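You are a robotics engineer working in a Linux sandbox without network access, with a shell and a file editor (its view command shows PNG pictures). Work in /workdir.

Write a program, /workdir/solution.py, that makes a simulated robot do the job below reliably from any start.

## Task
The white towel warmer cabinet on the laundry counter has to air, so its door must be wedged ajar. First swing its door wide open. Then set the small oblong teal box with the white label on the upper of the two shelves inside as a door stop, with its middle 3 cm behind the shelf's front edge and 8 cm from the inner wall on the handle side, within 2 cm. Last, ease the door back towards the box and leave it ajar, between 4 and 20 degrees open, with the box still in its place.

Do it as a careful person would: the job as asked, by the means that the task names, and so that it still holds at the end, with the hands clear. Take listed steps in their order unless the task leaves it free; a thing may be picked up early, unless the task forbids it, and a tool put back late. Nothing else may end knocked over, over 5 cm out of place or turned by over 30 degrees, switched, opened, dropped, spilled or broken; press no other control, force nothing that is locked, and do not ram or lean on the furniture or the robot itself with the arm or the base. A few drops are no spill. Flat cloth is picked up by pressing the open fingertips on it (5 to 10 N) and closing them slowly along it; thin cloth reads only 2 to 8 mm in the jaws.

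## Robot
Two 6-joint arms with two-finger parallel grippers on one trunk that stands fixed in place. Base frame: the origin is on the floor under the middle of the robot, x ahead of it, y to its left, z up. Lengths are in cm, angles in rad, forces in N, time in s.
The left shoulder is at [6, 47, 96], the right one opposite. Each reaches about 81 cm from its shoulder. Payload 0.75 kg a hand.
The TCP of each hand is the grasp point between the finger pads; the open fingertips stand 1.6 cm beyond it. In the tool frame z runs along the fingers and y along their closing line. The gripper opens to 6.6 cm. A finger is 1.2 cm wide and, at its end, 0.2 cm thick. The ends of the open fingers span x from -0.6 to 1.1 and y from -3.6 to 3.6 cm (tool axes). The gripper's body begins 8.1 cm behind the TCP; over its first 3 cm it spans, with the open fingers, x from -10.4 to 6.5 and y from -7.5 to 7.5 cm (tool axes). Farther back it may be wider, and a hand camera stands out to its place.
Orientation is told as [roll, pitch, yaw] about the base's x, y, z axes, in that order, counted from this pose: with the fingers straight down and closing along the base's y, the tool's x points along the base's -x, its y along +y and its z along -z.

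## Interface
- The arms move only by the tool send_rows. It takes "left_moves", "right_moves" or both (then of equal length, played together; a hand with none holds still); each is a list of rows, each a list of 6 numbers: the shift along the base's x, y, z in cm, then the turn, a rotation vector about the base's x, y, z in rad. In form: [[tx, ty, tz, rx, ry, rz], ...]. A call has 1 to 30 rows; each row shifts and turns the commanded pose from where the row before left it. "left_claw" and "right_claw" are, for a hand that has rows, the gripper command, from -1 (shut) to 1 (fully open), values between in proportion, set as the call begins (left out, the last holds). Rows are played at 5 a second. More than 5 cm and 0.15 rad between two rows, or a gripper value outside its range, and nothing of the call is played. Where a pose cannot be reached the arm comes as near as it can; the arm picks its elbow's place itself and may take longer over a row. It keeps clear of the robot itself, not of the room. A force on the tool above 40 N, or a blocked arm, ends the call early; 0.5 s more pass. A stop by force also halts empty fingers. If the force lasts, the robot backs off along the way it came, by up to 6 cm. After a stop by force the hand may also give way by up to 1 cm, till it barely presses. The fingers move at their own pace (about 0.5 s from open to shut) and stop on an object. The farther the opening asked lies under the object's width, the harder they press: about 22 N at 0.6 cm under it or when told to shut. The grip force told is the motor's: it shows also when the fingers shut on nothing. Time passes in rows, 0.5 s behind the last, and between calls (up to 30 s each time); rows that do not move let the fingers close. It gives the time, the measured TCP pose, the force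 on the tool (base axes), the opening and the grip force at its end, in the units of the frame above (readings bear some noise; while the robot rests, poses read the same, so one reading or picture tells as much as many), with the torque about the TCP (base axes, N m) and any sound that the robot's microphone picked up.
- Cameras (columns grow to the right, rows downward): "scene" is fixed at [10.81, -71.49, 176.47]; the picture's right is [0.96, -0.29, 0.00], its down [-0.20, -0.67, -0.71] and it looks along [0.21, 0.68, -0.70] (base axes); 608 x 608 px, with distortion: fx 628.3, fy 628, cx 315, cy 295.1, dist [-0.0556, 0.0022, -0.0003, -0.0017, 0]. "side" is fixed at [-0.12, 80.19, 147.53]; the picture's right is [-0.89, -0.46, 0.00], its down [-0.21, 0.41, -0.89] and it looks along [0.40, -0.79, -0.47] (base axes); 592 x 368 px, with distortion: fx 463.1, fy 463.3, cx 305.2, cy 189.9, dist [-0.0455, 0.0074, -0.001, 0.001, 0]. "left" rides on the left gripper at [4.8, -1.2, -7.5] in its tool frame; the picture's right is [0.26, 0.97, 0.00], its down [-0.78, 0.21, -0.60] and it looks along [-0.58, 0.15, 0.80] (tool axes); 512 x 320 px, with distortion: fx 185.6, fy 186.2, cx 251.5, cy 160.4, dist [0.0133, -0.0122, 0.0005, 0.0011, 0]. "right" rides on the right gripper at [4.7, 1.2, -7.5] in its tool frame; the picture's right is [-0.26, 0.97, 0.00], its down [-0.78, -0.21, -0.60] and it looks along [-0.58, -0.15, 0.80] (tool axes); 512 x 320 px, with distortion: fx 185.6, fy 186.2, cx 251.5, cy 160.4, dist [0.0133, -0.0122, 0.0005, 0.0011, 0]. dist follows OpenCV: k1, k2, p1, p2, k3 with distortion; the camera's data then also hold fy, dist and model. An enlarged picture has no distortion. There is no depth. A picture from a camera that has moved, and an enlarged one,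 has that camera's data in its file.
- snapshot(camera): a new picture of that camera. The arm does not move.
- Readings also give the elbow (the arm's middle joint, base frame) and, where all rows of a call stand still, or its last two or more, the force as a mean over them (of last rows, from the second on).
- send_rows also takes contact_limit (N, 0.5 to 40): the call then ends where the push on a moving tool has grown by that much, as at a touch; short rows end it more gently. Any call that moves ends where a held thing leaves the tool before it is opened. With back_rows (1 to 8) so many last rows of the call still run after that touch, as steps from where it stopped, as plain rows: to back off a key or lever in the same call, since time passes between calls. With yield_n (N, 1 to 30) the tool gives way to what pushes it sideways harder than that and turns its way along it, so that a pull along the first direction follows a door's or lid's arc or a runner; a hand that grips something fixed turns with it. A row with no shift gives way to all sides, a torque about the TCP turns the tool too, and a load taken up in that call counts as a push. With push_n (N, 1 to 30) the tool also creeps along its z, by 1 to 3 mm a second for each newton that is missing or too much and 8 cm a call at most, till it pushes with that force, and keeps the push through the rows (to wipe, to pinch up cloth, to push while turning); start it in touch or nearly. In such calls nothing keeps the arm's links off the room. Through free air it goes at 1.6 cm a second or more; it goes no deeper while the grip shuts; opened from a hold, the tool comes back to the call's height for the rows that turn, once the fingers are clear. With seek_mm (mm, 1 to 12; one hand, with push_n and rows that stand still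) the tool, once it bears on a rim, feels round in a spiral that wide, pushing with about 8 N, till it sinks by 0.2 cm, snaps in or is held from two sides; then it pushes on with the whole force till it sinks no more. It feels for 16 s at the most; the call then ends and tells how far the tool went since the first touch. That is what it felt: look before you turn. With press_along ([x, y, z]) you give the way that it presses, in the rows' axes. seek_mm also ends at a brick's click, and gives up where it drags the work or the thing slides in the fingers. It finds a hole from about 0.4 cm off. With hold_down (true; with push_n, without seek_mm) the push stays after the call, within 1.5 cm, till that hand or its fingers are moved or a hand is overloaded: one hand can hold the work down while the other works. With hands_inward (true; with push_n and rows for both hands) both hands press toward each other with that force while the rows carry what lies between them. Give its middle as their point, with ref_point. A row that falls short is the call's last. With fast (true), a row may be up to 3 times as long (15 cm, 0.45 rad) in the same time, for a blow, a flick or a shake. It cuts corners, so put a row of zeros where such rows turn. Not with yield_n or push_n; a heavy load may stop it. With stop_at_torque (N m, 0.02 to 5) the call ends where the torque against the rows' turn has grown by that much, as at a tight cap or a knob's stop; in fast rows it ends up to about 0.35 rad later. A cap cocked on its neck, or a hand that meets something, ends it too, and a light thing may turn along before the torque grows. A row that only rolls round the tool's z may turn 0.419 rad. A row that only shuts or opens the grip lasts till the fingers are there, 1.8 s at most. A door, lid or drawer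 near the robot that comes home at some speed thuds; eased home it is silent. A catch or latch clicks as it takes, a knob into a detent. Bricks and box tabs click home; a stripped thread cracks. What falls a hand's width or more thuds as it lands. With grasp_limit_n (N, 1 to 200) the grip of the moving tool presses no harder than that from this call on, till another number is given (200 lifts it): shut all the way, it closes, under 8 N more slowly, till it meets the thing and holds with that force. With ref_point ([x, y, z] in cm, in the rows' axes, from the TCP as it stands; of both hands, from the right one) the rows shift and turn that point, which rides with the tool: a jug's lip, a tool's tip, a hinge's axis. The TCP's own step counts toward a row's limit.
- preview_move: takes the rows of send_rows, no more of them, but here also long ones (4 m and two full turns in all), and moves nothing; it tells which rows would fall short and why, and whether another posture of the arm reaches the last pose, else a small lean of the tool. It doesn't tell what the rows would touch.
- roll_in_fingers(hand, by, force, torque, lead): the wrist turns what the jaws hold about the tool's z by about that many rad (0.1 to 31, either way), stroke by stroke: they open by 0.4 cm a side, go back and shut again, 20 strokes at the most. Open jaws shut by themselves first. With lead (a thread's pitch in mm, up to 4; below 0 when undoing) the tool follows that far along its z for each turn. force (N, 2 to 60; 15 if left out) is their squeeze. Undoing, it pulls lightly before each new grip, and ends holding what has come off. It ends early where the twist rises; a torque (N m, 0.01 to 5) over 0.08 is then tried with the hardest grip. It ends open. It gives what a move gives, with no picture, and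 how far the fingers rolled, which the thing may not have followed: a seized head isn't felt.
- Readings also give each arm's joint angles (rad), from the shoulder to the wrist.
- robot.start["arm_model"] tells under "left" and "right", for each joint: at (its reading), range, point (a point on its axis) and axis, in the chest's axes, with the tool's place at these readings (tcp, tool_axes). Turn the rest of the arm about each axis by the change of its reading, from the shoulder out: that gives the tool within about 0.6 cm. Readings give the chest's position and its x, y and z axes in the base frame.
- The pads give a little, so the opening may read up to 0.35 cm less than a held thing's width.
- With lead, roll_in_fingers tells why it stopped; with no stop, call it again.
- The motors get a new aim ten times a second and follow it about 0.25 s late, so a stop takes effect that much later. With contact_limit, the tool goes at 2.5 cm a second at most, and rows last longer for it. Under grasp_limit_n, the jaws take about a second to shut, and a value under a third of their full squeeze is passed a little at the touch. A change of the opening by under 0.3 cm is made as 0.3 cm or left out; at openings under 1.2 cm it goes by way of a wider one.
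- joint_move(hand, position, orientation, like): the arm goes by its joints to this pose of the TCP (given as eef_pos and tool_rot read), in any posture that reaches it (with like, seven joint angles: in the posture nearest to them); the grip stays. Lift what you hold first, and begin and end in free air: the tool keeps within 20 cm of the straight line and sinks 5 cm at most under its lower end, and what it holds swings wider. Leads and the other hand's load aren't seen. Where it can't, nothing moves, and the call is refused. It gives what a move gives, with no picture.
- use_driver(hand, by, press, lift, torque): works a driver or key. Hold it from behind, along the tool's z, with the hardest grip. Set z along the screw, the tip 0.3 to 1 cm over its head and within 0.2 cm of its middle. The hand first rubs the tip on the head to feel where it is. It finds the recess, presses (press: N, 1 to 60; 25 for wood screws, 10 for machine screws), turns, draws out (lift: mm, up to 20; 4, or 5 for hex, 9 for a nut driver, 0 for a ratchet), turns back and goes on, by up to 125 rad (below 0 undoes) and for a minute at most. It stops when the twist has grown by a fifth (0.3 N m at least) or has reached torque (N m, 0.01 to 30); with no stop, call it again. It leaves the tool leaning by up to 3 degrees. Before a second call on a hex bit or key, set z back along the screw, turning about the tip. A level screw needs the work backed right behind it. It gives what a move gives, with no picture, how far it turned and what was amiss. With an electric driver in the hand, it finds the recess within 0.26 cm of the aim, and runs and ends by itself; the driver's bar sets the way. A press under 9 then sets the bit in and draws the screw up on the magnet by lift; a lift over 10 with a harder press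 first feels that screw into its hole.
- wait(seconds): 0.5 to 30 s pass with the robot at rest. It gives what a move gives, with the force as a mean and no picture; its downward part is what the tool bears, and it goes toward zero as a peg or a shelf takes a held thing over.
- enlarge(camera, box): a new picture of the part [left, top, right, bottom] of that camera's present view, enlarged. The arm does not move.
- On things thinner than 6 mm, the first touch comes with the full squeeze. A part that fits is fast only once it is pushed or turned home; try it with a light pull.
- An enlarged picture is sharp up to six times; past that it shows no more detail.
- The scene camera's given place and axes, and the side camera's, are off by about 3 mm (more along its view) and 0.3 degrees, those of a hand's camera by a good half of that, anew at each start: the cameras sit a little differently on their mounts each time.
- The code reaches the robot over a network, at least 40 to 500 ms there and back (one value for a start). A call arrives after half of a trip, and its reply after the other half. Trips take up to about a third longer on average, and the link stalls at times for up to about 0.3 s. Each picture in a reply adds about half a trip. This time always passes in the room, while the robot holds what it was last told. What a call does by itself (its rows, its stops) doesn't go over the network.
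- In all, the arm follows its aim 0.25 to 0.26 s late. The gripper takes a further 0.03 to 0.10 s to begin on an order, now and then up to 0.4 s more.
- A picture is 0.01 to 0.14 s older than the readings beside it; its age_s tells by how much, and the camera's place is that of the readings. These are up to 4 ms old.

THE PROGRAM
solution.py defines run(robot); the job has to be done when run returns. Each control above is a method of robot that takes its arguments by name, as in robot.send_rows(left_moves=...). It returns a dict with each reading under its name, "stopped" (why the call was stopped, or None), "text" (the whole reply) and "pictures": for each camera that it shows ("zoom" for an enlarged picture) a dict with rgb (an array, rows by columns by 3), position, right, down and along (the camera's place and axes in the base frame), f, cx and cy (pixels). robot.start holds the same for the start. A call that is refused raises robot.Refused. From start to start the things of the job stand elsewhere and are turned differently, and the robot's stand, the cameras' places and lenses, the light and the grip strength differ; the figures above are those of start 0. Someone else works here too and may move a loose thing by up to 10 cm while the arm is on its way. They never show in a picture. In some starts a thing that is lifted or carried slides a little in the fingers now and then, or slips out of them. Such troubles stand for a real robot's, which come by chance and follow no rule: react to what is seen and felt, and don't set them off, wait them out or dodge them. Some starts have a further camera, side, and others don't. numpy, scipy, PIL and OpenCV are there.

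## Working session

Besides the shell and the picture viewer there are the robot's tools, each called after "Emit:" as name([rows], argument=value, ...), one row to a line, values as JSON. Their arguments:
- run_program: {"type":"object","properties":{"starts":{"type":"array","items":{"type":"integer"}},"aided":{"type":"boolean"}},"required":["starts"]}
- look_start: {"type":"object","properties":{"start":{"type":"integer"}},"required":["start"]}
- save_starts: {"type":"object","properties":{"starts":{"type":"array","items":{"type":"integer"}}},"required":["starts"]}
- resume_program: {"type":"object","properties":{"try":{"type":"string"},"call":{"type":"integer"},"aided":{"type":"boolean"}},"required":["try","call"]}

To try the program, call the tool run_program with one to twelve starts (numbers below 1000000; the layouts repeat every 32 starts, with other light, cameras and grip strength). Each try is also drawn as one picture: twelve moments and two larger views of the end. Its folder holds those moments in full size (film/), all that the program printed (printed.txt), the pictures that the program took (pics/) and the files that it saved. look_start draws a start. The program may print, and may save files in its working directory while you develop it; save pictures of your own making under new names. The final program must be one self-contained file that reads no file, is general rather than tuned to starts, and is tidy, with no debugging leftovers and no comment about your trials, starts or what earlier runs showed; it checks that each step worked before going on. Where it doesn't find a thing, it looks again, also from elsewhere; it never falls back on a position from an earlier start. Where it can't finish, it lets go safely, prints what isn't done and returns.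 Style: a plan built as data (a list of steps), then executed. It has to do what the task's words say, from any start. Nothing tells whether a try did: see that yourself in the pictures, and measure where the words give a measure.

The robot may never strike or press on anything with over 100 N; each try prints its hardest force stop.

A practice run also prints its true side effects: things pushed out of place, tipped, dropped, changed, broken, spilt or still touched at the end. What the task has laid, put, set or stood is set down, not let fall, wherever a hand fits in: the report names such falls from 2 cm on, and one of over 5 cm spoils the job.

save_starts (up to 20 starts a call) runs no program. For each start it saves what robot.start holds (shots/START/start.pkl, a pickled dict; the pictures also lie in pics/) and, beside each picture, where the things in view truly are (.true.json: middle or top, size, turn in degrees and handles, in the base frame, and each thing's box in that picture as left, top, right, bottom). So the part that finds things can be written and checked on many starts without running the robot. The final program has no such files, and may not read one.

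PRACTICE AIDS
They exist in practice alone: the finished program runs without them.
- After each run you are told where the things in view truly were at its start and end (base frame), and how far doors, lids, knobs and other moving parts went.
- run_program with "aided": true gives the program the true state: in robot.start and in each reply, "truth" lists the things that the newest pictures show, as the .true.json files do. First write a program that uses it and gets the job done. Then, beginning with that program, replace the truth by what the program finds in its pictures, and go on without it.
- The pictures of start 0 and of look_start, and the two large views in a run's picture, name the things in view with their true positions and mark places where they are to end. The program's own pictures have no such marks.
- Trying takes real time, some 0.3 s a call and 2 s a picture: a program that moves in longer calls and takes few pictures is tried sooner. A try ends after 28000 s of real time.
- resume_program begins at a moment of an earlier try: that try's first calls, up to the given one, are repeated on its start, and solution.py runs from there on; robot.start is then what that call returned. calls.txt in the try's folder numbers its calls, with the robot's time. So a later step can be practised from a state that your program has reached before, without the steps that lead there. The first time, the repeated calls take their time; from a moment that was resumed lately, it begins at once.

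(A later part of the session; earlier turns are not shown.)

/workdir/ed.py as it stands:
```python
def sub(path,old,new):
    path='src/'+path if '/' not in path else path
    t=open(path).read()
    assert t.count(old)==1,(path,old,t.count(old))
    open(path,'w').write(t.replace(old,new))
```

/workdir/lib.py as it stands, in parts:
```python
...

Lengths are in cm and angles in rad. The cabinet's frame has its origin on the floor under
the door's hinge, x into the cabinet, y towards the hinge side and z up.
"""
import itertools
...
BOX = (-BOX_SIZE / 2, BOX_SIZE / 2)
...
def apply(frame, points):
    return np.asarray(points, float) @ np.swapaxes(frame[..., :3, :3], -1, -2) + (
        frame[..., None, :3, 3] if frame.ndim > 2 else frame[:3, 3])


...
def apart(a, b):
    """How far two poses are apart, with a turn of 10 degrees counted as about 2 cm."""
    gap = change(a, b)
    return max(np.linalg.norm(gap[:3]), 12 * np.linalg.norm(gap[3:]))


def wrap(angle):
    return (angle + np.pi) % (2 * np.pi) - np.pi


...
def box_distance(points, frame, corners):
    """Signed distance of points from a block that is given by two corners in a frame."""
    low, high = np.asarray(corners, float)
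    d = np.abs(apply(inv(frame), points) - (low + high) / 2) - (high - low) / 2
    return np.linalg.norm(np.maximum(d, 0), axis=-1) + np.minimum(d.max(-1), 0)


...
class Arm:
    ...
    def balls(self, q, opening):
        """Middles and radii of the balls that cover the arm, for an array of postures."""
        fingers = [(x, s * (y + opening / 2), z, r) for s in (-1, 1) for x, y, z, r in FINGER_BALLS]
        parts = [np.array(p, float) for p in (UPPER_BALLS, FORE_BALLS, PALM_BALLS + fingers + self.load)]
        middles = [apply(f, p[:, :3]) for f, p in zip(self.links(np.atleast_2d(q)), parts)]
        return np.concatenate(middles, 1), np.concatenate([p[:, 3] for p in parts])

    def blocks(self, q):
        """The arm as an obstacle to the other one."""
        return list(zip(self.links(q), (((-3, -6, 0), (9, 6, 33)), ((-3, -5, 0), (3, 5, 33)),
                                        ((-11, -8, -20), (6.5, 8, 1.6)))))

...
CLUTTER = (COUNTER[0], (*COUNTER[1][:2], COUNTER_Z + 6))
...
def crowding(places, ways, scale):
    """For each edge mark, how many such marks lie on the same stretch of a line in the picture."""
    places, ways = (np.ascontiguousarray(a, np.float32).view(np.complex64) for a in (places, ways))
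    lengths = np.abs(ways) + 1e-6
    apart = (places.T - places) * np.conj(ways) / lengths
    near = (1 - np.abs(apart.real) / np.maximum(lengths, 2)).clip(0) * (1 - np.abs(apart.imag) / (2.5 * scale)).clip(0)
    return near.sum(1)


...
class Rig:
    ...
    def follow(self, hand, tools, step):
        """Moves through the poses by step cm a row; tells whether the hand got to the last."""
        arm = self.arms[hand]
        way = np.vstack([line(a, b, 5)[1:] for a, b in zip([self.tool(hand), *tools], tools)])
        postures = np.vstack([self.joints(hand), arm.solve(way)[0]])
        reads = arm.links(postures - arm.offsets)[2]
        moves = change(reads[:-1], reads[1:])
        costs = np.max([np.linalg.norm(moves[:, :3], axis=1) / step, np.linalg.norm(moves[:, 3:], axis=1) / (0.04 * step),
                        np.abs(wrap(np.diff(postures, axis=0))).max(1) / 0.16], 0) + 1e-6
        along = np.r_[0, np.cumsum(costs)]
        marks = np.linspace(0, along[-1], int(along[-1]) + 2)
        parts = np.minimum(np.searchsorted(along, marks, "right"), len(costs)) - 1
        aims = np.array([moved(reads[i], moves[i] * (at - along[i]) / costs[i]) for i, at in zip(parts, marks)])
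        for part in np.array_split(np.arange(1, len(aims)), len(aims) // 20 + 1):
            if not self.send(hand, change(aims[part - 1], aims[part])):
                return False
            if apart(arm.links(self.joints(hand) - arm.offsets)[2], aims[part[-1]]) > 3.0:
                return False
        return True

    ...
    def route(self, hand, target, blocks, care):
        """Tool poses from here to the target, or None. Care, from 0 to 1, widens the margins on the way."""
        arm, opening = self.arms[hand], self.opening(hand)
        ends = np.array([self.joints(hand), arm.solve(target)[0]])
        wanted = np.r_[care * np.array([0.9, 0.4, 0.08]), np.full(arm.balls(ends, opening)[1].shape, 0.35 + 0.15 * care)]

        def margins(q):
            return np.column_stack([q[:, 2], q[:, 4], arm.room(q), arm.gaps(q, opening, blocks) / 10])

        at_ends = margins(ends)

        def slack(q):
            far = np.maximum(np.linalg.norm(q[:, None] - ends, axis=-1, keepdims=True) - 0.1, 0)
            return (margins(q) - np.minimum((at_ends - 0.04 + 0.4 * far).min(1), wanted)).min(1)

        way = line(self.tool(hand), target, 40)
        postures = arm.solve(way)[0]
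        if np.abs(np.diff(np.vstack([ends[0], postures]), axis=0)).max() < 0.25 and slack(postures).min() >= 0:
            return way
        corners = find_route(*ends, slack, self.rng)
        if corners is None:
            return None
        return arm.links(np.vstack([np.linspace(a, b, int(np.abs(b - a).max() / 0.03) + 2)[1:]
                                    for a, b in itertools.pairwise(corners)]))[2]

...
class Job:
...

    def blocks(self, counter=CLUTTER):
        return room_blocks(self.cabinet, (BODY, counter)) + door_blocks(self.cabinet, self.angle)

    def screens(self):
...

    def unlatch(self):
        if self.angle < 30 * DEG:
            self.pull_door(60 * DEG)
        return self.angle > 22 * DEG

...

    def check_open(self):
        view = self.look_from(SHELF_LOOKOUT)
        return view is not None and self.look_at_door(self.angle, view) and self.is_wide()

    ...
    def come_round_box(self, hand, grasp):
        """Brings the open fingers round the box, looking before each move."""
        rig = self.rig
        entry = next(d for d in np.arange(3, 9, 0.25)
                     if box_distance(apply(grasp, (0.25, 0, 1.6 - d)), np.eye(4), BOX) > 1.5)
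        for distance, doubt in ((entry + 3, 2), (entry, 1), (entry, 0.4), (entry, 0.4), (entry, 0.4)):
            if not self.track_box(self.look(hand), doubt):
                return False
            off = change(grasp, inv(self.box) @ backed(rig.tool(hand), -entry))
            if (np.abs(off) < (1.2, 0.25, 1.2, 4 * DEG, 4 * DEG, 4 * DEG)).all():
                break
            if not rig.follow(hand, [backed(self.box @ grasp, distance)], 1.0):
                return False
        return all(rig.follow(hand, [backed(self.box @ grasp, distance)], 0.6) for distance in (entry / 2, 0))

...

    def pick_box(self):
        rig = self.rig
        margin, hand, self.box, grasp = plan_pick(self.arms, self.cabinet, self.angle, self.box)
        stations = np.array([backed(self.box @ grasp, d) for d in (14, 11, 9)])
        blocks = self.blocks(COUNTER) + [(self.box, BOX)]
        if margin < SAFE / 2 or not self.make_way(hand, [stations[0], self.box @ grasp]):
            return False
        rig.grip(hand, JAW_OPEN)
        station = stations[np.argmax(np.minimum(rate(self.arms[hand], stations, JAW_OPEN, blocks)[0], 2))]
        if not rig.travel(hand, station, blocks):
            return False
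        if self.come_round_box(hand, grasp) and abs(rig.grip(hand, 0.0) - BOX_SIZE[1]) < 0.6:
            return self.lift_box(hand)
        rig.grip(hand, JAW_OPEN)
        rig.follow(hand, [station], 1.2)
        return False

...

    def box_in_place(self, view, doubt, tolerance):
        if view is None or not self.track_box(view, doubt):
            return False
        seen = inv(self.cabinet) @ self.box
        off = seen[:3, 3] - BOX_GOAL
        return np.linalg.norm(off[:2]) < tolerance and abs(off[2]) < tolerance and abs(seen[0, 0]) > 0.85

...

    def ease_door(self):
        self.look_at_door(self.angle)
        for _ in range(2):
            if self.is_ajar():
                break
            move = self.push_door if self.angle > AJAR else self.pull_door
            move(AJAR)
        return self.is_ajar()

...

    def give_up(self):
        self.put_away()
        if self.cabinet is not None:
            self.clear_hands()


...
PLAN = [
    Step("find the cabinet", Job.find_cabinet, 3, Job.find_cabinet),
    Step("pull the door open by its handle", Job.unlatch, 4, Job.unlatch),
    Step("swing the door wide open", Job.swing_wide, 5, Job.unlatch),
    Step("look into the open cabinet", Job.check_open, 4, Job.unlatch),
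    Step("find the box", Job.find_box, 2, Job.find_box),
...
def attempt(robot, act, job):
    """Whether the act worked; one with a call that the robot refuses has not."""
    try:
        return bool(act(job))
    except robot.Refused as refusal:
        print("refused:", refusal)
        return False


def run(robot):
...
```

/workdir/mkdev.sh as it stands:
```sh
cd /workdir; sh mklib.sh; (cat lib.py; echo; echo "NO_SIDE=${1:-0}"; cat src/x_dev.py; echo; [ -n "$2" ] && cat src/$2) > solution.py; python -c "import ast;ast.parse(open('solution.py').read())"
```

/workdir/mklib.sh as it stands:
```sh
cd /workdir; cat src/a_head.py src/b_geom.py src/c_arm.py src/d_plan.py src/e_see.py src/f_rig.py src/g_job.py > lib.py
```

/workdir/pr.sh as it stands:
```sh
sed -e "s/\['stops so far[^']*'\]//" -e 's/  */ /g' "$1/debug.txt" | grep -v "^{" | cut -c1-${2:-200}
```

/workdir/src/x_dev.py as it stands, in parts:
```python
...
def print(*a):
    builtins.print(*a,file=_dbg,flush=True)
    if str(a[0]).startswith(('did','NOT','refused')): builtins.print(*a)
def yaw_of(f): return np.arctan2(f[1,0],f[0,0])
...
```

```bash
cd /workdir; python - <<'E'
from ed import sub
sub('f_rig.py','''        costs = np.max([np.linalg.norm(moves[:, :3], axis=1) / step, np.linalg.norm(moves[:, 3:], axis=1) / (0.04 * step),
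                        np.abs(wrap(np.diff(postures, axis=0))).max(1) / 0.16], 0) + 1e-6
''','''        shifts, turns = np.linalg.norm(moves.reshape(-1, 2, 3), axis=2).T
        swings = np.abs(wrap(np.diff(postures, axis=0))).max(1)
        costs = np.max([shifts / step, turns / (0.04 * step), swings / 0.16], 0) + 1e-6
''')
sub('f_rig.py','''        wanted = np.r_[care * np.array([0.9, 0.4, 0.08]), np.full(arm.balls(ends, opening)[1].shape, 0.35 + 0.15 * care)]
''','''        radii = arm.balls(ends, opening)[1]
        wanted = np.r_[care * np.array([0.9, 0.4, 0.08]), np.full_like(radii, 0.35 + 0.15 * care)]
''')
sub('f_rig.py','''        def margins(q):
            return np.column_stack''','''        def margins(q):
            """The bends of elbow and wrist, the room in the joints, and each ball's gap in tens of cm."""
            return np.column_stack''')
sub('e_see.py','''    apart = (places.T - places) * np.conj(ways) / lengths
    near = (1 - np.abs(apart.real) / np.maximum(lengths, 2)).clip(0) * (1 - np.abs(apart.imag) / (2.5 * scale)).clip(0)
''','''    off = (places.T - places) * np.conj(ways) / lengths
    near = (1 - np.abs(off.real) / np.maximum(lengths, 2)).clip(0) * (1 - np.abs(off.imag) / (2.5 * scale)).clip(0)
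''')
sub('g_job.py','''        entry = next(d for d in np.arange(3, 9, 0.25)
                     if box_distance(apply(grasp, (0.25, 0, 1.6 - d)), np.eye(4), BOX) > 1.5)
''','''        entry = next((d for d in np.arange(3, 9, 0.25)
                      if box_distance(apply(grasp, (0.25, 0, 1.6 - d)), np.eye(4), BOX) > 1.5), 9)
''')
sub('a_head.py','''Lengths are in cm and angles in rad. The cabinet's frame has its origin on the floor under
the door's hinge, x into the cabinet, y towards the hinge side and z up.
''','''The cabinet, its door and the box are found by fitting their shapes to the edges and colours in
the pictures. The cabinet in a hand's own picture also shows where that hand truly is, which
corrects the soft arm's readings. PLAN, at the end, lists the steps; run() carries them out.

Lengths are in cm and angles in rad. The cabinet's frame has its origin on the floor under
the door's hinge, x into the cabinet, y towards the hinge side and z up.
''')
sub('g_job.py','''    def blocks(self, counter=CLUTTER):
''','''    def blocks(self, counter=CLUTTER):
        """What the arms keep clear of; unless told otherwise, also of what may lie on the counter."""
''')
sub('g_job.py','''    def unlatch(self):
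''','''    def unlatch(self):
        """Opens the door far enough for a hand to get behind it."""
''')
sub('g_job.py','''    def check_open(self):
''','''    def check_open(self):
        """Looks in from close by, which also shows where the hand truly is in front of the shelf."""
''')
sub('g_job.py','''    def pick_box(self):
''','''    def pick_box(self):
        """Grips the box and lifts it; draws back if it isn't where it was seen."""
''')
sub('g_job.py','''    def box_in_place(self, view, doubt, tolerance):
''','''    def box_in_place(self, view, doubt, tolerance):
        """Whether the view shows the box at its goal, with one end sticking out towards the door."""
''')
sub('g_job.py','''    def ease_door(self):
''','''    def ease_door(self):
        """Pushes the door back gently, or pulls it if it has gone too far."""
''')
sub('g_job.py','''    def give_up(self):
''','''    def give_up(self):
        """Lays down what is held and takes the hands away."""
''')
sub('g_job.py','''    """Whether the act worked; one with a call that the robot refuses has not."""
    try:
        return bool(act(job))
    except robot.Refused as refusal:
        print("refused:", refusal)
        return False
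''','''    """Whether the act worked; one that breaks off at a refused call or a failed calculation has not."""
    try:
        return bool(act(job))
    except (robot.Refused, ValueError) as error:
        print("broke off:", error)
        return False
''')
sub('x_dev.py',"('did','NOT','refused')","('did','NOT','broke')")
E
sh mkdev.sh 0; awk 'length>120{print FILENAME":"FNR": "length}' lib.py; python sim.py 0 2 2>&1 | grep -v "^     "
```

```text
start 0 [59.9 44.8]
    left care 1 to [ 43.37   6.5  113.73] len 22 zmax 116 q3min 0.93 q5min 1.39 room 0.17 wall 15.1 0.0s
   unlatch True 60 box yaw 0
    left care 1 to [ 31.68  17.45 111.5 ] len 38 zmax 122 q3min 1.17 q5min 1.13 room 0.25 wall 8.7 0.5s
   swing_wide True 96 box yaw 0
    left care 1 to [ 43.8   14.   109.55] len 35 zmax 113 q3min 1.54 q5min 1.05 room 0.23 wall 4.4 0.0s
   check_open True 96 box yaw 0
    left care 1 to [28.88 -0.8  90.5 ] len 28 zmax 110 q3min 1.49 q5min 1.05 room 0.51 wall 15.8 0.0s
   pick_box True 96 box yaw 0
    left care 1 to [ 50.4   14.   105.65] len 25 zmax 106 q3min 1.34 q5min 0.85 room 0.37 wall 14.9 0.0s
   place_box True 96 box yaw -0
    left care 1 to [ 43.8   14.   109.55] len 12 zmax 110 q3min 1.33 q5min 0.83 room 0.63 wall 13.8 0.0s
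   check_box True 96 box yaw -0
    left care 1 to [ 22.26  55.12 111.5 ] len 66 zmax 125 q3min 1.55 q5min 1.06 room 0.11 wall 2.5 1.3s
   ease_door True 11 box yaw -0
    left care 1 to [ 44.27  21.52 121.47] len 16 zmax 121 q3min 0.91 q5min 1.27 room 0.49 wall 13.7 0.0s
    right care 1 to [ 50.9  -7.2 109. ] len 45 zmax 116 q3min 1.24 q5min 0.79 room 0.20 wall 25.7 0.0s
   check_gap True 11 box yaw -0
    right care 1 to [ 41.41  -8.9  129.96] len 23 zmax 130 q3min 1.20 q5min 0.77 room 0.57 wall 20.7 0.0s
   clear_hands True 11 box yaw -0
start 2 [59.9 19.8]
    right care 1 to [ 44.16 -25.39 112.57] len 18 zmax 116 q3min 1.30 q5min 0.66 room 0.18 wall 27.1 0.0s
   unlatch True 51 box yaw 0
    right care 1 to [ 40.16  -6.98 111.5 ] len 49 zmax 121 q3min 0.85 q5min 1.49 room 0.25 wall 19.3 0.6s
   swing_wide True 96 box yaw 0
    right care 1 to [ 43.8  -11.   109.55] len 31 zmax 113 q3min 1.15 q5min 0.66 room 0.46 wall 11.0 0.0s
   check_open True 96 box yaw 0
    right care 1 to [ 29.13 -27.8   91.53] len 29 zmax 110 q3min 1.43 q5min 0.89 room 0.34 wall 30.3 0.0s
   pick_box True 96 box yaw 0
    right care 1 to [ 49.81 -11.31 105.65] len 26 zmax 106 q3min 1.47 q5min 0.64 room 0.36 wall 31.3 0.0s
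   place_box True 96 box yaw 5
    right care 1 to [ 43.8  -11.   109.55] len 12 zmax 110 q3min 1.20 q5min 0.86 room 0.66 wall 26.9 0.0s
   check_box True 96 box yaw 5
    right care 1 to [ 35.17 -18.12 144.46] len 37 zmax 144 q3min 1.20 q5min 0.80 room 0.60 wall 23.2 0.0s
    left care 1 to [ 22.38  30.65 111.5 ] len 43 zmax 116 q3min 1.57 q5min 1.29 room 0.08 wall 2.2 2.2s
    left care 1 to [ 26.09  14.44 150.13] len 42 zmax 150 q3min 1.20 q5min 0.63 room 0.43 wall 5.4 0.0s
    right care 1 to [ 30.39  -5.74 111.5 ] len 35 zmax 143 q3min 1.20 q5min 0.83 room 0.40 wall 23.1 0.2s
   ease_door True 11 box yaw 5
    right care 1 to [ 50.9 -32.2 109. ] len 28 zmax 120 q3min 1.10 q5min 1.06 room 0.41 wall 18.3 0.5s
   check_gap True 11 box yaw 5
    right care 1 to [ 48.81 -40.05 112.05] len 9 zmax 112 q3min 1.60 q5min 1.06 room 0.80 wall 24.1 0.0s
   clear_hands True 11 box yaw 5
```

Emit:
run_program(starts=[2016,2017,2018,2019,2020,2021,2022,2023,2024,2025,2026,2027], aided=true)

```text
start 2016: the program ran to its end; ended at 189 s after 86 calls; force stops 0; side effects: none; picture: runs/023_start2016/film.png
truly, at the start (base frame, cm): towel warmer door middle [61.3, 23.9, 100.9], turned to 0.0 degrees (shut 0.0, open 110.0); slide box middle [44.0, -0.8, 83.7], turned -90.0 degrees
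truly, at the end (base frame, cm): towel warmer door middle [57.5, 24.0, 100.9], turned to 10.4 degrees (shut 0.0, open 110.0); slide box middle [67.0, 14.1, 103.5], turned -89.0 degrees; top towel warmer shelf top [75.8, 24.0, 100.8], turned -90.0 degrees; dish cloth middle [77.1, 23.8, 115.1], its own corners [[67.7, 33.7, 115.1], [67.1, 14.9, 115.1], [86.0, 14.3, 115.2], [86.5, 33.0, 115.2]], 100% lying open
truly, parts that move: towel warmer door turns from 0 (shut) to 110 (open) degrees: 0 at the start, 0 to 97.5 on the way, 10.4 at the end; towel warmer switch turns from -7 (shut) to 7 (open) degrees: -7 at the start, -7 to -7 on the way, -7 at the end; cleaning top drawer slides from 0 (shut) to 360 (open) mm: 0 at the start, 0 to 0 on the way, 0 at the end

start 2017: the program ran to its end; ended at 192 s after 99 calls; force stops 0; side effects: none; picture: runs/023_start2017/film.png
truly, at the start (base frame, cm): towel warmer door middle [66.3, -6.1, 100.9], turned to 0.0 degrees (shut 0.0, open 110.0); slide box middle [48.3, -30.3, 83.7], turned -90.0 degrees
truly, at the end (base frame, cm): towel warmer door middle [62.3, -6.0, 100.9], turned to 11.2 degrees (shut 0.0, open 110.0); slide box middle [71.8, -16.2, 103.5], turned -90.0 degrees; wrapped soap middle [66.7, -52.0, 82.4], turned -180.0 degrees; towel warmer switch middle [66.4, -21.0, 84.4], turned to -7.0 degrees (shut -7.0, open 7.0)
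truly, parts that move: towel warmer door turns from 0 (shut) to 110 (open) degrees: 0 at the start, 0 to 96.3 on the way, 11.2 at the end; towel warmer switch turns from -7 (shut) to 7 (open) degrees: -7 at the start, -7 to -7 on the way, -7 at the end; cleaning top drawer slides from 0 (shut) to 360 (open) mm: 0 at the start, 0 to 0 on the way, 0 at the end

start 2018: the program ran to its end; ended at 189 s after 97 calls; force stops 0; side effects: none; picture: runs/023_start2018/film.png
truly, at the start (base frame, cm): towel warmer door middle [61.3, -1.1, 100.9], turned to 0.0 degrees (shut 0.0, open 110.0); slide box middle [44.2, -27.8, 83.7], turned -90.0 degrees; towel warmer switch middle [61.3, -16.0, 84.4], turned to -7.0 degrees (shut -7.0, open 7.0)
truly, at the end (base frame, cm): towel warmer door middle [57.3, -1.0, 100.9], turned to 11.1 degrees (shut 0.0, open 110.0); slide box middle [67.0, -11.4, 103.5], turned -84.0 degrees; wrapped soap middle [60.0, -46.3, 82.4], turned 180.0 degrees; towel warmer switch middle [61.3, -16.0, 84.4], turned to -7.0 degrees (shut -7.0, open 7.0)
truly, parts that move: towel warmer door turns from 0 (shut) to 110 (open) degrees: 0 at the start, 0 to 96.1 on the way, 11.1 at the end; towel warmer switch turns from -7 (shut) to 7 (open) degrees: -7 at the start, -7 to -7 on the way, -7 at the end; cleaning top drawer slides from 0 (shut) to 360 (open) mm: 0 at the start, 0 to 0 on the way, 0 at the end

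start 2019: the program ran to its end; ended at 229 s after 95 calls; force stops 0; side effects: none; picture: runs/023_start2019/film.png
truly, at the start (base frame, cm): towel warmer door middle [61.3, -1.1, 100.9], turned to 0.0 degrees (shut 0.0, open 110.0); slide box middle [45.5, -28.1, 83.7], turned -90.0 degrees
truly, at the end (base frame, cm): towel warmer door middle [57.2, -1.0, 100.9], turned to 11.3 degrees (shut 0.0, open 110.0); slide box middle [66.8, -11.3, 103.5], turned -91.0 degrees; wrapped soap middle [61.2, -47.0, 82.4], turned 180.0 degrees; towel warmer switch middle [61.3, -16.0, 84.4], turned to -7.0 degrees (shut -7.0, open 7.0)
truly, parts that move: towel warmer door turns from 0 (shut) to 110 (open) degrees: 0 at the start, 0 to 95.9 on the way, 11.3 at the end; towel warmer switch turns from -7 (shut) to 7 (open) degrees: -7 at the start, -7 to -7 on the way, -7 at the end; cleaning top drawer slides from 0 (shut) to 360 (open) mm: 0 at the start, 0 to 0 on the way, 0 at the end

start 2020: the program ran to its end; ended at 207 s after 96 calls; force stops 0; side effects: none; picture: runs/023_start2020/film.png
truly, at the start (base frame, cm): towel warmer door middle [61.3, -1.1, 100.9], turned to 0.0 degrees (shut 0.0, open 110.0); slide box middle [43.6, -26.9, 83.7], turned -90.0 degrees
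truly, at the end (base frame, cm): towel warmer door middle [57.2, -1.0, 100.9], turned to 11.3 degrees (shut 0.0, open 110.0); slide box middle [67.0, -11.3, 103.5], turned -90.0 degrees; top towel warmer shelf top [75.8, -1.0, 100.8], turned -90.0 degrees; wrapped soap middle [60.0, -45.4, 82.4], turned 180.0 degrees; towel warmer switch middle [61.3, -16.0, 84.4], turned to -7.0 degrees (shut -7.0, open 7.0)
truly, parts that move: towel warmer door turns from 0 (shut) to 110 (open) degrees: 0 at the start, 0 to 96.5 on the way, 11.3 at the end; towel warmer switch turns from -7 (shut) to 7 (open) degrees: -7 at the start, -7 to -7 on the way, -7 at the end; cleaning top drawer slides from 0 (shut) to 360 (open) mm: 0 at the start, 0 to 0 on the way, 0 at the end

start 2021: the program ran to its end; ended at 215 s after 106 calls; force stops 0; side effects: none; picture: runs/023_start2021/film.png
truly, at the start (base frame, cm): towel warmer door middle [61.3, 23.9, 100.9], turned to 0.0 degrees (shut 0.0, open 110.0); slide box middle [45.7, -3.4, 83.7], turned -90.0 degrees
truly, at the end (base frame, cm): towel warmer door middle [57.3, 24.0, 100.9], turned to 11.0 degrees (shut 0.0, open 110.0); slide box middle [66.8, 13.8, 103.5], turned -90.0 degrees; top towel warmer shelf top [75.8, 24.0, 100.8], turned -90.0 degrees; dish cloth middle [77.1, 23.8, 115.1], its own corners [[67.7, 33.7, 115.1], [67.1, 14.9, 115.1], [86.0, 14.3, 115.2], [86.5, 33.0, 115.2]], 100% lying open
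truly, parts that move: towel warmer door turns from 0 (shut) to 110 (open) degrees: 0 at the start, 0 to 96.1 on the way, 11 at the end; towel warmer switch turns from -7 (shut) to 7 (open) degrees: -7 at the start, -7 to -7 on the way, -7 at the end; cleaning top drawer slides from 0 (shut) to 360 (open) mm: 0 at the start, 0 to 0 on the way, 0 at the end
did not work: pick up the box

start 2022: the program ran to its end; ended at 200 s after 98 calls; force stops 0; side effects: none; picture: runs/023_start2022/film.png
truly, at the start (base frame, cm): towel warmer door middle [61.3, -1.1, 100.9], turned to 0.0 degrees (shut 0.0, open 110.0); slide box middle [44.1, -26.3, 83.7], turned -90.0 degrees
truly, at the end (base frame, cm): towel warmer door middle [57.3, -1.0, 100.9], turned to 11.0 degrees (shut 0.0, open 110.0); slide box middle [67.0, -11.0, 103.5], turned -84.0 degrees; top towel warmer shelf top [75.8, -1.0, 100.8], turned -90.0 degrees; wrapped soap middle [60.0, -48.9, 82.4], turned -180.0 degrees; towel warmer switch middle [61.4, -16.0, 84.4], turned to -7.0 degrees (shut -7.0, open 7.0)
truly, parts that move: towel warmer door turns from 0 (shut) to 110 (open) degrees: 0 at the start, 0 to 95.9 on the way, 11 at the end; towel warmer switch turns from -7 (shut) to 7 (open) degrees: -7 at the start, -7 to -7 on the way, -7 at the end; cleaning top drawer slides from 0 (shut) to 360 (open) mm: 0 at the start, 0 to 0 on the way, 0 at the end

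start 2023: the program ran to its end; ended at 164 s after 87 calls; force stops 0; side effects: none; picture: runs/023_start2023/film.png
truly, at the start (base frame, cm): towel warmer door middle [61.3, 23.9, 100.9], turned to 0.0 degrees (shut 0.0, open 110.0); slide box middle [44.8, -2.2, 83.7], turned -90.0 degrees
truly, at the end (base frame, cm): towel warmer door middle [57.2, 24.0, 100.9], turned to 11.3 degrees (shut 0.0, open 110.0); slide box middle [66.8, 14.0, 103.5], turned -89.0 degrees; top towel warmer shelf top [75.8, 24.0, 100.8], turned -90.0 degrees; dish cloth middle [77.1, 23.8, 115.1], its own corners [[67.7, 33.7, 115.1], [67.1, 14.9, 115.1], [86.0, 14.3, 115.2], [86.5, 33.0, 115.2]], 100% lying open; towel warmer switch middle [61.4, 9.0, 84.4], turned to -7.0 degrees (shut -7.0, open 7.0)
truly, parts that move: towel warmer door turns from 0 (shut) to 110 (open) degrees: 0 at the start, 0 to 96.5 on the way, 11.3 at the end; towel warmer switch turns from -7 (shut) to 7 (open) degrees: -7 at the start, -7 to -7 on the way, -7 at the end; cleaning top drawer slides from 0 (shut) to 360 (open) mm: 0 at the start, 0 to 0 on the way, 0 at the end

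start 2024: the program ran to its end; ended at 211 s after 92 calls; force stops 0; side effects: none; picture: runs/023_start2024/film.png
truly, at the start (base frame, cm): towel warmer door middle [66.3, 23.9, 100.9], turned to 0.0 degrees (shut 0.0, open 110.0); slide box middle [49.1, -2.7, 83.7], turned -90.0 degrees
truly, at the end (base frame, cm): towel warmer door middle [62.3, 24.0, 100.9], turned to 11.1 degrees (shut 0.0, open 110.0); slide box middle [71.7, 14.1, 103.5], turned -99.0 degrees; top towel warmer shelf top [80.8, 24.0, 100.8], turned -90.0 degrees; dish cloth middle [82.1, 23.8, 115.1], its own corners [[72.7, 33.7, 115.1], [72.1, 14.9, 115.1], [91.0, 14.3, 115.2], [91.5, 33.0, 115.2]], 100% lying open
truly, parts that move: towel warmer door turns from 0 (shut) to 110 (open) degrees: 0 at the start, 0 to 96.5 on the way, 11.1 at the end; towel warmer switch turns from -7 (shut) to 7 (open) degrees: -7 at the start, -7 to -7 on the way, -7 at the end; cleaning top drawer slides from 0 (shut) to 360 (open) mm: 0 at the start, 0 to 0 on the way, 0 at the end

start 2025: the program ran to its end; ended at 265 s after 119 calls; force stops 0; side effects: none; picture: runs/023_start2025/film.png
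truly, at the start (base frame, cm): towel warmer door middle [61.3, 23.9, 100.9], turned to 0.0 degrees (shut 0.0, open 110.0); slide box middle [45.7, -2.8, 83.7], turned -90.0 degrees
truly, at the end (base frame, cm): towel warmer door middle [57.2, 24.0, 100.9], turned to 11.4 degrees (shut 0.0, open 110.0); slide box middle [66.6, 13.8, 103.5], turned -89.0 degrees; top towel warmer shelf top [75.8, 24.0, 100.8], turned -90.0 degrees; dish cloth middle [77.1, 23.8, 115.1], its own corners [[67.7, 33.7, 115.1], [67.1, 14.9, 115.1], [86.0, 14.3, 115.2], [86.5, 33.0, 115.2]], 100% lying open
truly, parts that move: towel warmer door turns from 0 (shut) to 110 (open) degrees: 0 at the start, 0 to 97.2 on the way, 11.4 at the end; towel warmer switch turns from -7 (shut) to 7 (open) degrees: -7 at the start, -7 to -7 on the way, -7 at the end; cleaning top drawer slides from 0 (shut) to 360 (open) mm: 0 at the start, 0 to 0 on the way, 0 at the end; mending top drawer slides from 0 (shut) to 360 (open) mm: 0 at the start, 0 to 0 on the way, 0 at the end
did not work: pick up the box
did not work: set the box on the upper shelf

start 2026: the program ran to its end; ended at 189 s after 94 calls; force stops 0; side effects: none; picture: runs/023_start2026/film.png
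truly, at the start (base frame, cm): towel warmer door middle [61.3, -1.1, 100.9], turned to 0.0 degrees (shut 0.0, open 110.0); slide box middle [45.9, -28.7, 83.7], turned -90.0 degrees
truly, at the end (base frame, cm): towel warmer door middle [57.3, -1.0, 100.9], turned to 11.2 degrees (shut 0.0, open 110.0); slide box middle [66.9, -11.1, 103.5], turned -86.0 degrees; wrapped soap middle [58.7, -47.0, 82.4], turned 180.0 degrees; towel warmer switch middle [61.3, -16.0, 84.4], turned to -7.0 degrees (shut -7.0, open 7.0)
truly, parts that move: towel warmer door turns from 0 (shut) to 110 (open) degrees: 0 at the start, 0 to 96.1 on the way, 11.2 at the end; towel warmer switch turns from -7 (shut) to 7 (open) degrees: -7 at the start, -7 to -7 on the way, -7 at the end; cleaning top drawer slides from 0 (shut) to 360 (open) mm: 0 at the start, 0 to 0 on the way, 0 at the end

start 2027: the program ran to its end; ended at 202 s after 94 calls; force stops 0; side effects: none; picture: runs/023_start2027/film.png
truly, at the start (base frame, cm): towel warmer door middle [61.3, -1.1, 100.9], turned to 0.0 degrees (shut 0.0, open 110.0); slide box middle [43.7, -25.9, 83.7], turned -90.0 degrees
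truly, at the end (base frame, cm): towel warmer door middle [57.2, -1.0, 100.9], turned to 11.4 degrees (shut 0.0, open 110.0); slide box middle [66.8, -11.4, 103.5], turned -85.0 degrees; wrapped soap middle [60.0, -48.4, 82.4], turned 180.0 degrees; towel warmer switch middle [61.3, -16.0, 84.4], turned to -7.0 degrees (shut -7.0, open 7.0)
truly, parts that move: towel warmer door turns from 0 (shut) to 110 (open) degrees: 0 at the start, 0 to 95.9 on the way, 11.4 at the end; towel warmer switch turns from -7 (shut) to 7 (open) degrees: -7 at the start, -7 to -7 on the way, -7 at the end; cleaning top drawer slides from 0 (shut) to 360 (open) mm: 0 at the start, 0 to 0 on the way, 0 at the end
```

```bash
cd /workdir; python rstat.py runs/023_start*; echo; sh pr.sh runs/023_start2025 190 | sed -n '/done: look into/,/done: set the box/p'
```

```text
023_start2016 side cab ('201', '66') doorlead 31.0 derr 1.5 look 72 box [43, 63] sb 94 held [26, 42, 44] F 26 #11 l3.5>96 l2.2>11 cpu 37
023_start2017 side cab ('362', '362') doorlead 55.0 derr 0.3 look 48 box [63, 65] sb 289 held [26, 49, 51] F 33 #55 r4.0>96 l3.5>50 r3.5>11 cpu 43
023_start2018 side cab ('310', '310') doorlead 79.0 derr 0.3 look 42 box [62, 64] sb 239 held [23, 48, 50] F 27 #16 r4.0>96 l3.4>24 r4.0>11 cpu 46
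023_start2019 side cab ('327', '327') doorlead 34.0 derr 0.5 look 48 box [61, 66] sb 237 held [25, 48, 50] F 26 #53 r4.0>96 l3.5>44 r3.5>11 cpu 46
023_start2020 side cab ('278', '278') doorlead 67.0 derr 0.5 look 47 box [60, 63] sb 247 held [25, 52, 54] F 27 #53 r4.0>96 l3.5>44 r3.5>11 cpu 46
023_start2021 side cab ('230', '230') doorlead 53.0 derr 1.1 look 71 box [33, 40] sb 18 held [26, 43, 43] F 29 #10 l3.5>96 l2.7>46 l4.0>11 cpu 47
023_start2022 side cab ('275', '275') doorlead 78.0 derr 0.4 look 45 box [64, 66] sb 264 held [25, 40, 40] F 30 #54 r4.0>96 l3.5>30 r3.2>11 cpu 47
023_start2023 side cab ('280', '280') doorlead 41.0 derr 0.3 look 75 box [39, 66] sb 161 held [23, 50, 50] F 34 #75 l3.5>96 l2.4>11 cpu 37
023_start2024 side cab ('246', '246') doorlead 76.0 derr 0.3 look 55 box [42, 58] sb 18 held [27, 54, 55] F 31 #10 l3.8>96 l3.2>11 cpu 40
023_start2025 side cab ('341', '341') doorlead 64.0 derr 0.9 look 39 box [25, 58] sb 109 held [17, 19, 55] F 30 #108 l3.5>96 l2.3>11 cpu 53
023_start2026 side cab ('346', '346') doorlead 71.0 derr 0.2 look 50 box [63, 64] sb 290 held [25, 48, 51] F 29 #16 r4.0>96 l3.4>24 r4.0>11 cpu 47
023_start2027 side cab ('306', '306') doorlead 102.0 derr 0.4 look 46 box [63, 65] sb 138 held [26, 46, 49] F 28 #16 r4.0>96 l3.5>31 r3.2>11 cpu 44

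done: look into the open cabinet
 door #36 97.0 lead 93 expected 97.0 true 97.2
 search box #36 (array([45.52, -2.52, 83.68]), -179, 0) merit 109 ([45.7, -2.8, 83.7], -90.0, 0)
done: find the box
 plan pick 2.4 left [-3.6 -0. -0.2] dip 30
 #37 t85 l 12 [30.1 -2.3 89.8] F [-2 18 1] w 6.59 0.0 [ 1.4 0.7 1.4 -1.1 1.2 2. ] 
 look #38 [0.04 0.28 0.55] [-0.3 0.5 0.1] merit 123
 box #38 [46.05 -2.45 83.31] yaw -0.4 pitch -0.4 merit 75 traced 0.99 ([45.7, -2.8, 83.7], -90.0, 0)
 #39 t89 l 7 [34.9 -2.5 86.6] F [-6 16 4] w 6.59 0.1 [ 1.3 0.8 1.3 -1.2 1.1 2. ] 
 look #40 [0.11 0.24 0.27] [-0.1 0. 0. ] merit 111
 box #40 [47.3 -3.2 82.34] yaw -0.2 pitch -0.5 merit 25 traced 0.44 ([47.5, -10.7, 83.7], -88.0, 0)
 #41 t93 l 5 [30.4 -2.9 87.6] F [ 1 2 -8] w 6.59 0.1 [ 1.4 0.8 1.3 -1.1 1.2 2. ] 
did not work: pick up the box
 door #43 97.0 lead 120 expected 97.0 true 97.2
 search box #43 (array([ 47.59, -10.37, 82.89]), 2, 0) merit 255 ([47.5, -10.7, 83.7], -88.0, 0)
done: find the box
 plan pick 2.3 right [-3.6 -0. -0.2] dip 45
 #44 t103 l 18 [ 30.7 6.1 131.7] F [ 0 -1 -7] w 6.59 0.1 [ 1.4 0.1 1.1 -1.1 1.3 1.5] 
 #45 t107 r 18 [ 33.9 -11.2 92.4] F [ -4 -13 2] w 6.59 0.0 [ 1.2 0.3 1.9 -1. 0.9 1.8] 
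 look #46 [0.51 1.53 0.83] [ 0.3 -2.2 0.5] merit 48
 box #46 [ 47.07 -11.39 82.12] yaw 0.9 pitch 2.5 merit 101 traced 0.97 ([47.5, -10.7, 83.7], -88.0, 0)
 #47 t111 r 5 [ 37. -11.6 89. ] F [ -7 -11 3] w 6.59 0.1 [ 1.1 0.3 1.9 -1. 0.8 1.8] 
 look #48 [-0.09 1.08 0.33] [-0.7 -2.3 0.9] merit 44
 box #48 [ 47.17 -11.29 82.63] yaw 1.2 pitch 2.3 merit 92 traced 1.00 ([47.5, -10.7, 83.7], -88.0, 0)
 #49 t114 r 3 [ 39.3 -11.6 87.1] F [ -8 -11 3] w 6.59 0.1 [ 1.1 0.4 1.9 -1.1 0.7 1.8] 
 look #50 [-0.77 1.51 0.14] [-0.9 -2.7 0.4] merit 39
 box #50 [ 47.19 -11.35 82.73] yaw 1.1 pitch 2.1 merit 84 traced 1.00 ([47.5, -10.7, 83.7], -88.0, 0)
 #51 t118 r 6 [ 41.4 -11.4 84.9] F [ -8 -11 5] w 6.59 0.1 [ 1. 0.5 1.8 -1.1 0.7 1.8] 
 #52 t120 r 6 [ 43.5 -11.5 82.7] F [ -9 -11 6] w 6.59 0.2 [ 1. 0.6 1.8 -1.2 0.7 1.9] 
 #53 t123 r 6 [ 43.6 -11.4 82.7] F [-4 -6 5] w 5.54 32.3 [ 1. 0.6 1.8 -1.2 0.6 1.9] 
 held #54 [-3.81 0. -0.62] dip 44.8 -> [ 47.49 -11.24 83.11] yaw 1.3 pitch 2.1 merit 17 ([47.5, -10.5, 83.8], -89.0, 0)
 #55 t125 r 5 [ 43.3 -11.8 84.3] F [ 0 0 -11] w 5.54 33.0 [ 1. 0.5 1.8 -1. 0.7 1.7] 
 held #56 [-3.81 0. -0.59] dip 43.9 -> [ 47.17 -11.66 84.47] yaw 1.3 pitch 4.6 merit 59 ([47.3, -11.0, 85.4], -89.0, 2)
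done: pick up the box
 held #57 [-3.84 -0. -0.71] dip 43.9 -> [ 47.21 -11.65 84.57] yaw 1.3 pitch 4.6 merit 59 ([47.3, -10.9, 85.5], -89.0, 2)
 #58 t131 r 7 [42.3 1.2 88.9] F [ -8 -20 1] w 5.54 32.9 [ 1.1 0.7 1.2 -0.9 1. 1.6] 
 held #59 [-3.75 -0. -0.63] dip 43.2 -> [46.05 1.32 89.6 ] yaw 0.4 pitch -0.9 merit 58 ([46.1, 1.8, 90.5], -90.0, 6)
 #60 t134 r 2 [42. 1.2 87.4] F [ -7 -18 2] w 5.54 33.0 [ 1.2 0.8 1.2 -0.9 1. 1.6] 
 #61 t136 r 4 [41.9 1.2 84.4] F [1 3 4] w 5.54 33.1 [ 1.2 0.8 1.2 -1. 1. 1.7] 
 held #62 [-3.77 0. -0.57] dip 43.7 -> [45.67 1.27 84.89] yaw -0.3 pitch -0.4 merit 58 ([45.7, 1.8, 85.8], -91.0, 5)
 #63 t138 r 2 [41.8 1.2 83. ] F [0 2 3] w 5.54 32.6 [ 1.2 0.8 1.2 -1. 0.9 1.7] 
 #64 t141 r 6 [41.8 1.1 83. ] F [ -3 -10 0] w 6.59 0.0 [ 1.2 0.8 1.2 -1. 0.9 1.7] 
 #65 t144 r 10 [35.5 0.8 87. ] F [ 8 20 -8] w 6.59 0.1 [ 1.3 0.7 1.3 -0.9 1.1 1.7] 
did not work: set the box on the upper shelf
 door #67 97.0 lead 108 expected 97.0 true 97.2
 search box #67 (array([45.85, 2.3 , 83.15]), 3, 0) merit 238 ([45.8, 1.8, 83.7], -87.0, 0)
done: find the box
 plan pick 2.2 left [-3.6 -0. -0.2] dip 35
 #68 t151 r 10 [ 38.4 -7.9 108.8] F [ 2 6 -5] w 6.59 0.0 [ 1.2 0.2 1.5 -1. 1.2 1.7] 
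 #69 t154 r 9 [ 41.4 -15.9 128.6] F [ 2 2 -8] w 6.59 0.0 [ 1.1 0.1 1.1 -0.9 1.3 1.5] 
 #70 t158 l 18 [30.6 2.4 90.9] F [-3 15 3] w 6.59 0.0 [ 1.4 0.6 1.6 -1. 1.2 2. ] 
 look #71 [ 0.08 -0.04 0.04] [-0.2 0.1 0.1] merit 103
 box #71 [46.16 2.27 83.55] yaw 3.1 pitch -0.4 merit 87 traced 1.00 ([45.8, 1.8, 83.7], -87.0, 0)
 #72 t162 l 7 [35.2 1.3 87.3] F [-3 9 4] w 6.59 0.1 [ 1.3 0.7 1.5 -1.1 1.1 2. ] 
 look #73 [0.19 0.02 0.46] [-0.1 0.3 0.2] merit 90
 box #73 [46.09 2.33 83.59] yaw 2.5 pitch -0.5 merit 72 traced 1.00 ([45.8, 1.8, 83.7], -87.0, 0)
 #74 t165 l 4 [37.8 1.9 85.8] F [-6 13 5] w 6.59 0.1 [ 1.2 0.7 1.5 -1.1 1. 2. ] 
 look #75 [ 0.23 -0.02 0.45] [-0.1 0.2 0. ] merit 90
 box #75 [45.98 2.28 83.64] yaw 2.3 pitch -0.4 merit 58 traced 1.00 ([45.8, 1.8, 83.7], -87.0, 0)
 #76 t169 l 5 [40. 1.9 84.2] F [-7 14 5] w 6.59 0.0 [ 1.2 0.8 1.4 -1.1 1. 2. ] 
 #77 t171 l 5 [42.5 2. 82.6] F [-8 14 6] w 6.59 0.0 [ 1.1 0.8 1.4 -1.2 0.9 2. ] 
 #78 t173 l 6 [42.6 1.9 82.6] F [-5 8 6] w 5.54 32.9 [ 1.1 0.8 1.4 -1.2 0.9 2. ] 
 held #79 [-3.35 0. -0.4 ] dip 35.0 -> [45.91 2.07 83.78] yaw 2.1 pitch -0.4 merit 19 ([45.9, 1.5, 83.8], -86.0, 0)
 #80 t176 l 5 [42.4 2.3 83.8] F [ 2 -1 -10] w 5.54 33.0 [ 1.1 0.8 1.4 -1.1 1. 1.9] 
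 held #81 [-3.33 -0. -0.43] dip 34.6 -> [45.64 2.41 85.03] yaw 2.0 pitch 0.9 merit 59 ([45.7, 2.0, 84.9], -86.0, 3)
done: pick up the box
 #82 t181 l 13 [ 50.5 12.9 105.3] F [ 2 -1 -9] w 5.54 33.0 [ 0.9 0.3 1.5 -0.9 0.9 1.4] 
 held #83 [-3.34 -0. -0.44] dip 34.6 -> [ 53.66 13.38 106.12] yaw 0.4 pitch 0.8 merit 56 ([53.8, 13.0, 106.0], -88.0, 1)
 #84 t184 l 2 [ 50. 13.9 105.5] F [ 11 -16 1] w 5.54 32.6 [ 0.9 0.3 1.5 -0.9 0.8 1.4] 
 #85 t187 l 14 [ 63.1 14.4 106.6] F [-20 15 -8] w 5.54 33.2 [ 0.7 0.6 1. -0.7 0.8 1. ] 
 held #86 [-3.38 0. -0.45] dip 34.8 -> [ 66.24 14.72 107.28] yaw 0.2 pitch -1.1 merit 55 ([66.3, 14.3, 107.0], -89.0, 2)
 #87 t190 l 2 [ 63.6 14.3 105.1] F [-19 16 -7] w 5.54 33.1 [ 0.7 0.6 1. -0.7 0.8 1. ] 
 #88 t191 l 2 [ 63.4 14.1 103.6] F [ 7 -6 5] w 5.54 32.9 [ 0.7 0.6 1. -0.7 0.8 1.1] 
 held #89 [-3.37 0. -0.36] dip 35.0 -> [ 66.54 14.32 104.18] yaw 0.4 pitch -0.1 merit 56 ([66.6, 14.0, 104.0], -88.0, 0)
 #90 t194 l 1 [ 63.5 13.9 103.1] F [ 14 -14 8] w 5.54 33.2 [ 0.7 0.6 1. -0.7 0.8 1.1] 
 #91 t195 l 1 [ 63.5 14. 103.1] F [ 16 -15 9] w 5.54 33.1 [ 0.7 0.6 1. -0.7 0.8 1.1] 
 #92 t197 l 6 [ 63.3 14.2 102.4] F [ 11 -11 7] w 6.59 0.0 [ 0.7 0.6 1. -0.7 0.8 1.1] 
 #93 t200 l 10 [ 56.3 13.9 106.3] F [ 17 -14 2] w 6.59 0.0 [ 0.8 0.4 1.3 -0.8 0.9 1.2] 
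done: set the box on the upper shelf
```

```bash
cd /workdir; sh pr.sh runs/023_start2021 190 | sed -n '/done: look into/,/done: pick up/p'; grep -l "heard" runs/023_*/debug.txt; grep -h "heard" runs/023_*/debug.txt | sed 's/.*\[\(.heard[^]]*\)\]/\1/' | sort | uniq -c
```

```text
done: look into the open cabinet
 door #36 95.0 lead 110 expected 95.0 true 96.1
 search box #36 (array([44.8 , -3.14, 83.77]), 5, 0) merit 18 ([45.7, -3.4, 83.7], -90.0, 0)
 #37 t79 l 6 [ 36.7 2.6 104.2] F [-11 23 -12] w 6.59 0.1 [ 1.1 0.5 0.9 -0.4 1.5 1.1] 
 look #38 [-0.16 0.09 0.15] [ 0.1 -0.1 0. ] merit 106
 door #40 95.5 lead 114 expected 95.0 true 96.1
 search box #40 (array([45.83, -3.04, 83.39]), -3, 0) merit 182 ([45.7, -3.4, 83.7], -90.0, 0)
done: find the box
 plan pick 2.1 left [-3.6 -0. -0.2] dip 30
 #41 t88 l 7 [30.4 -3. 91.1] F [ 2 -1 3] w 6.59 0.0 [ 1.4 0.7 1.4 -1.2 1.2 2. ] 
 look #42 [0.08 0.15 0.39] [-0.1 0.9 0.2] merit 103
 box #42 [46.43 -3.01 83.59] yaw -0.7 pitch -0.7 merit 74 traced 0.95 ([45.7, -3.4, 83.7], -90.0, 0)
 #43 t91 l 7 [35.4 -3.1 87.3] F [-6 19 6] w 6.59 0.1 [ 1.3 0.8 1.3 -1.2 1.2 2. ] 
 look #44 [ 0.26 0.25 -0.24] [0.6 0.5 0.3] merit 94
 box #44 [46.2 -1.73 83.64] yaw -1.2 pitch -0.5 merit 33 traced 0.45 ([45.8, 3.2, 83.7], -89.0, 0)
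 #45 t95 l 6 [30.9 -3.4 88.9] F [ 4 -19 -7] w 6.59 0.1 [ 1.4 0.7 1.4 -1.2 1.2 2. ] 
did not work: pick up the box
 door #47 95.5 lead 112 expected 95.5 true 96.1
 search box #47 (array([45.82, 3.33, 83.5 ]), 1, 0) merit 192 ([45.8, 3.2, 83.7], -89.0, 0)
done: find the box
 plan pick 2.4 left [-3.6 -0. -0.2] dip 30
 #48 t100 l 3 [30.2 1.8 91.2] F [ 3 -17 -8] w 6.59 0.0 [ 1.4 0.6 1.6 -1.2 1.2 2.1] 
 look #49 [ 0.2 -0.01 0.28] [-0.5 -0.2 0.1] merit 102
 box #49 [46.44 3.74 83.63] yaw 1.1 pitch -0.0 merit 75 traced 1.00 ([45.8, 3.2, 83.7], -89.0, 0)
 #50 t104 l 7 [35.5 3. 89.7] F [-3 10 5] w 6.59 0.1 [ 1.3 0.6 1.6 -1.3 1.1 2.1] 
 look #51 [ 0.17 0.05 -0. ] [-0.2 -0.4 -0. ] merit 96
 box #51 [46.39 3.69 83.68] yaw 0.7 pitch -0.5 merit 76 traced 1.00 ([45.8, 3.2, 83.7], -89.0, 0)
 #52 t107 l 5 [38.2 2.8 86.4] F [-6 14 5] w 6.59 0.1 [ 1.3 0.7 1.6 -1.3 1. 2.1] 
 look #53 [-0.02 0.08 0.86] [0. 1.1 0.2] merit 81
 box #53 [46.44 3.79 83.78] yaw 0.7 pitch -0.5 merit 40 traced 0.98 ([45.8, 3.2, 83.7], -89.0, 0)
 #54 t111 l 5 [40.8 3. 85.2] F [-6 17 6] w 6.59 0.1 [ 1.2 0.7 1.5 -1.4 1. 2.1] 
 #55 t112 l 5 [43. 3. 83.7] F [-8 16 5] w 6.59 0.0 [ 1.2 0.8 1.5 -1.4 1. 2.1] 
 #56 t115 l 6 [43.1 2.9 83.7] F [-7 15 6] w 5.54 32.7 [ 1.2 0.8 1.5 -1.4 1. 2.1] 
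 held #57 [-3.38 0. -0.41] dip 30.0 -> [46.15 3.71 83.92] yaw 0.5 pitch -0.5 merit 26 ([45.8, 3.2, 83.8], -89.0, 0)
 #58 t117 l 5 [43. 2.9 85.4] F [ 5 -10 -10] w 5.54 33.5 [ 1.2 0.8 1.5 -1.3 1. 2. ] 
 held #59 [-3.39 -0. -0.41] dip 30.0 -> [46.12 3.74 85.45] yaw -0.0 pitch 0.5 merit 52 ([45.8, 3.2, 85.4], -89.0, 2)
done: pick up the box
```

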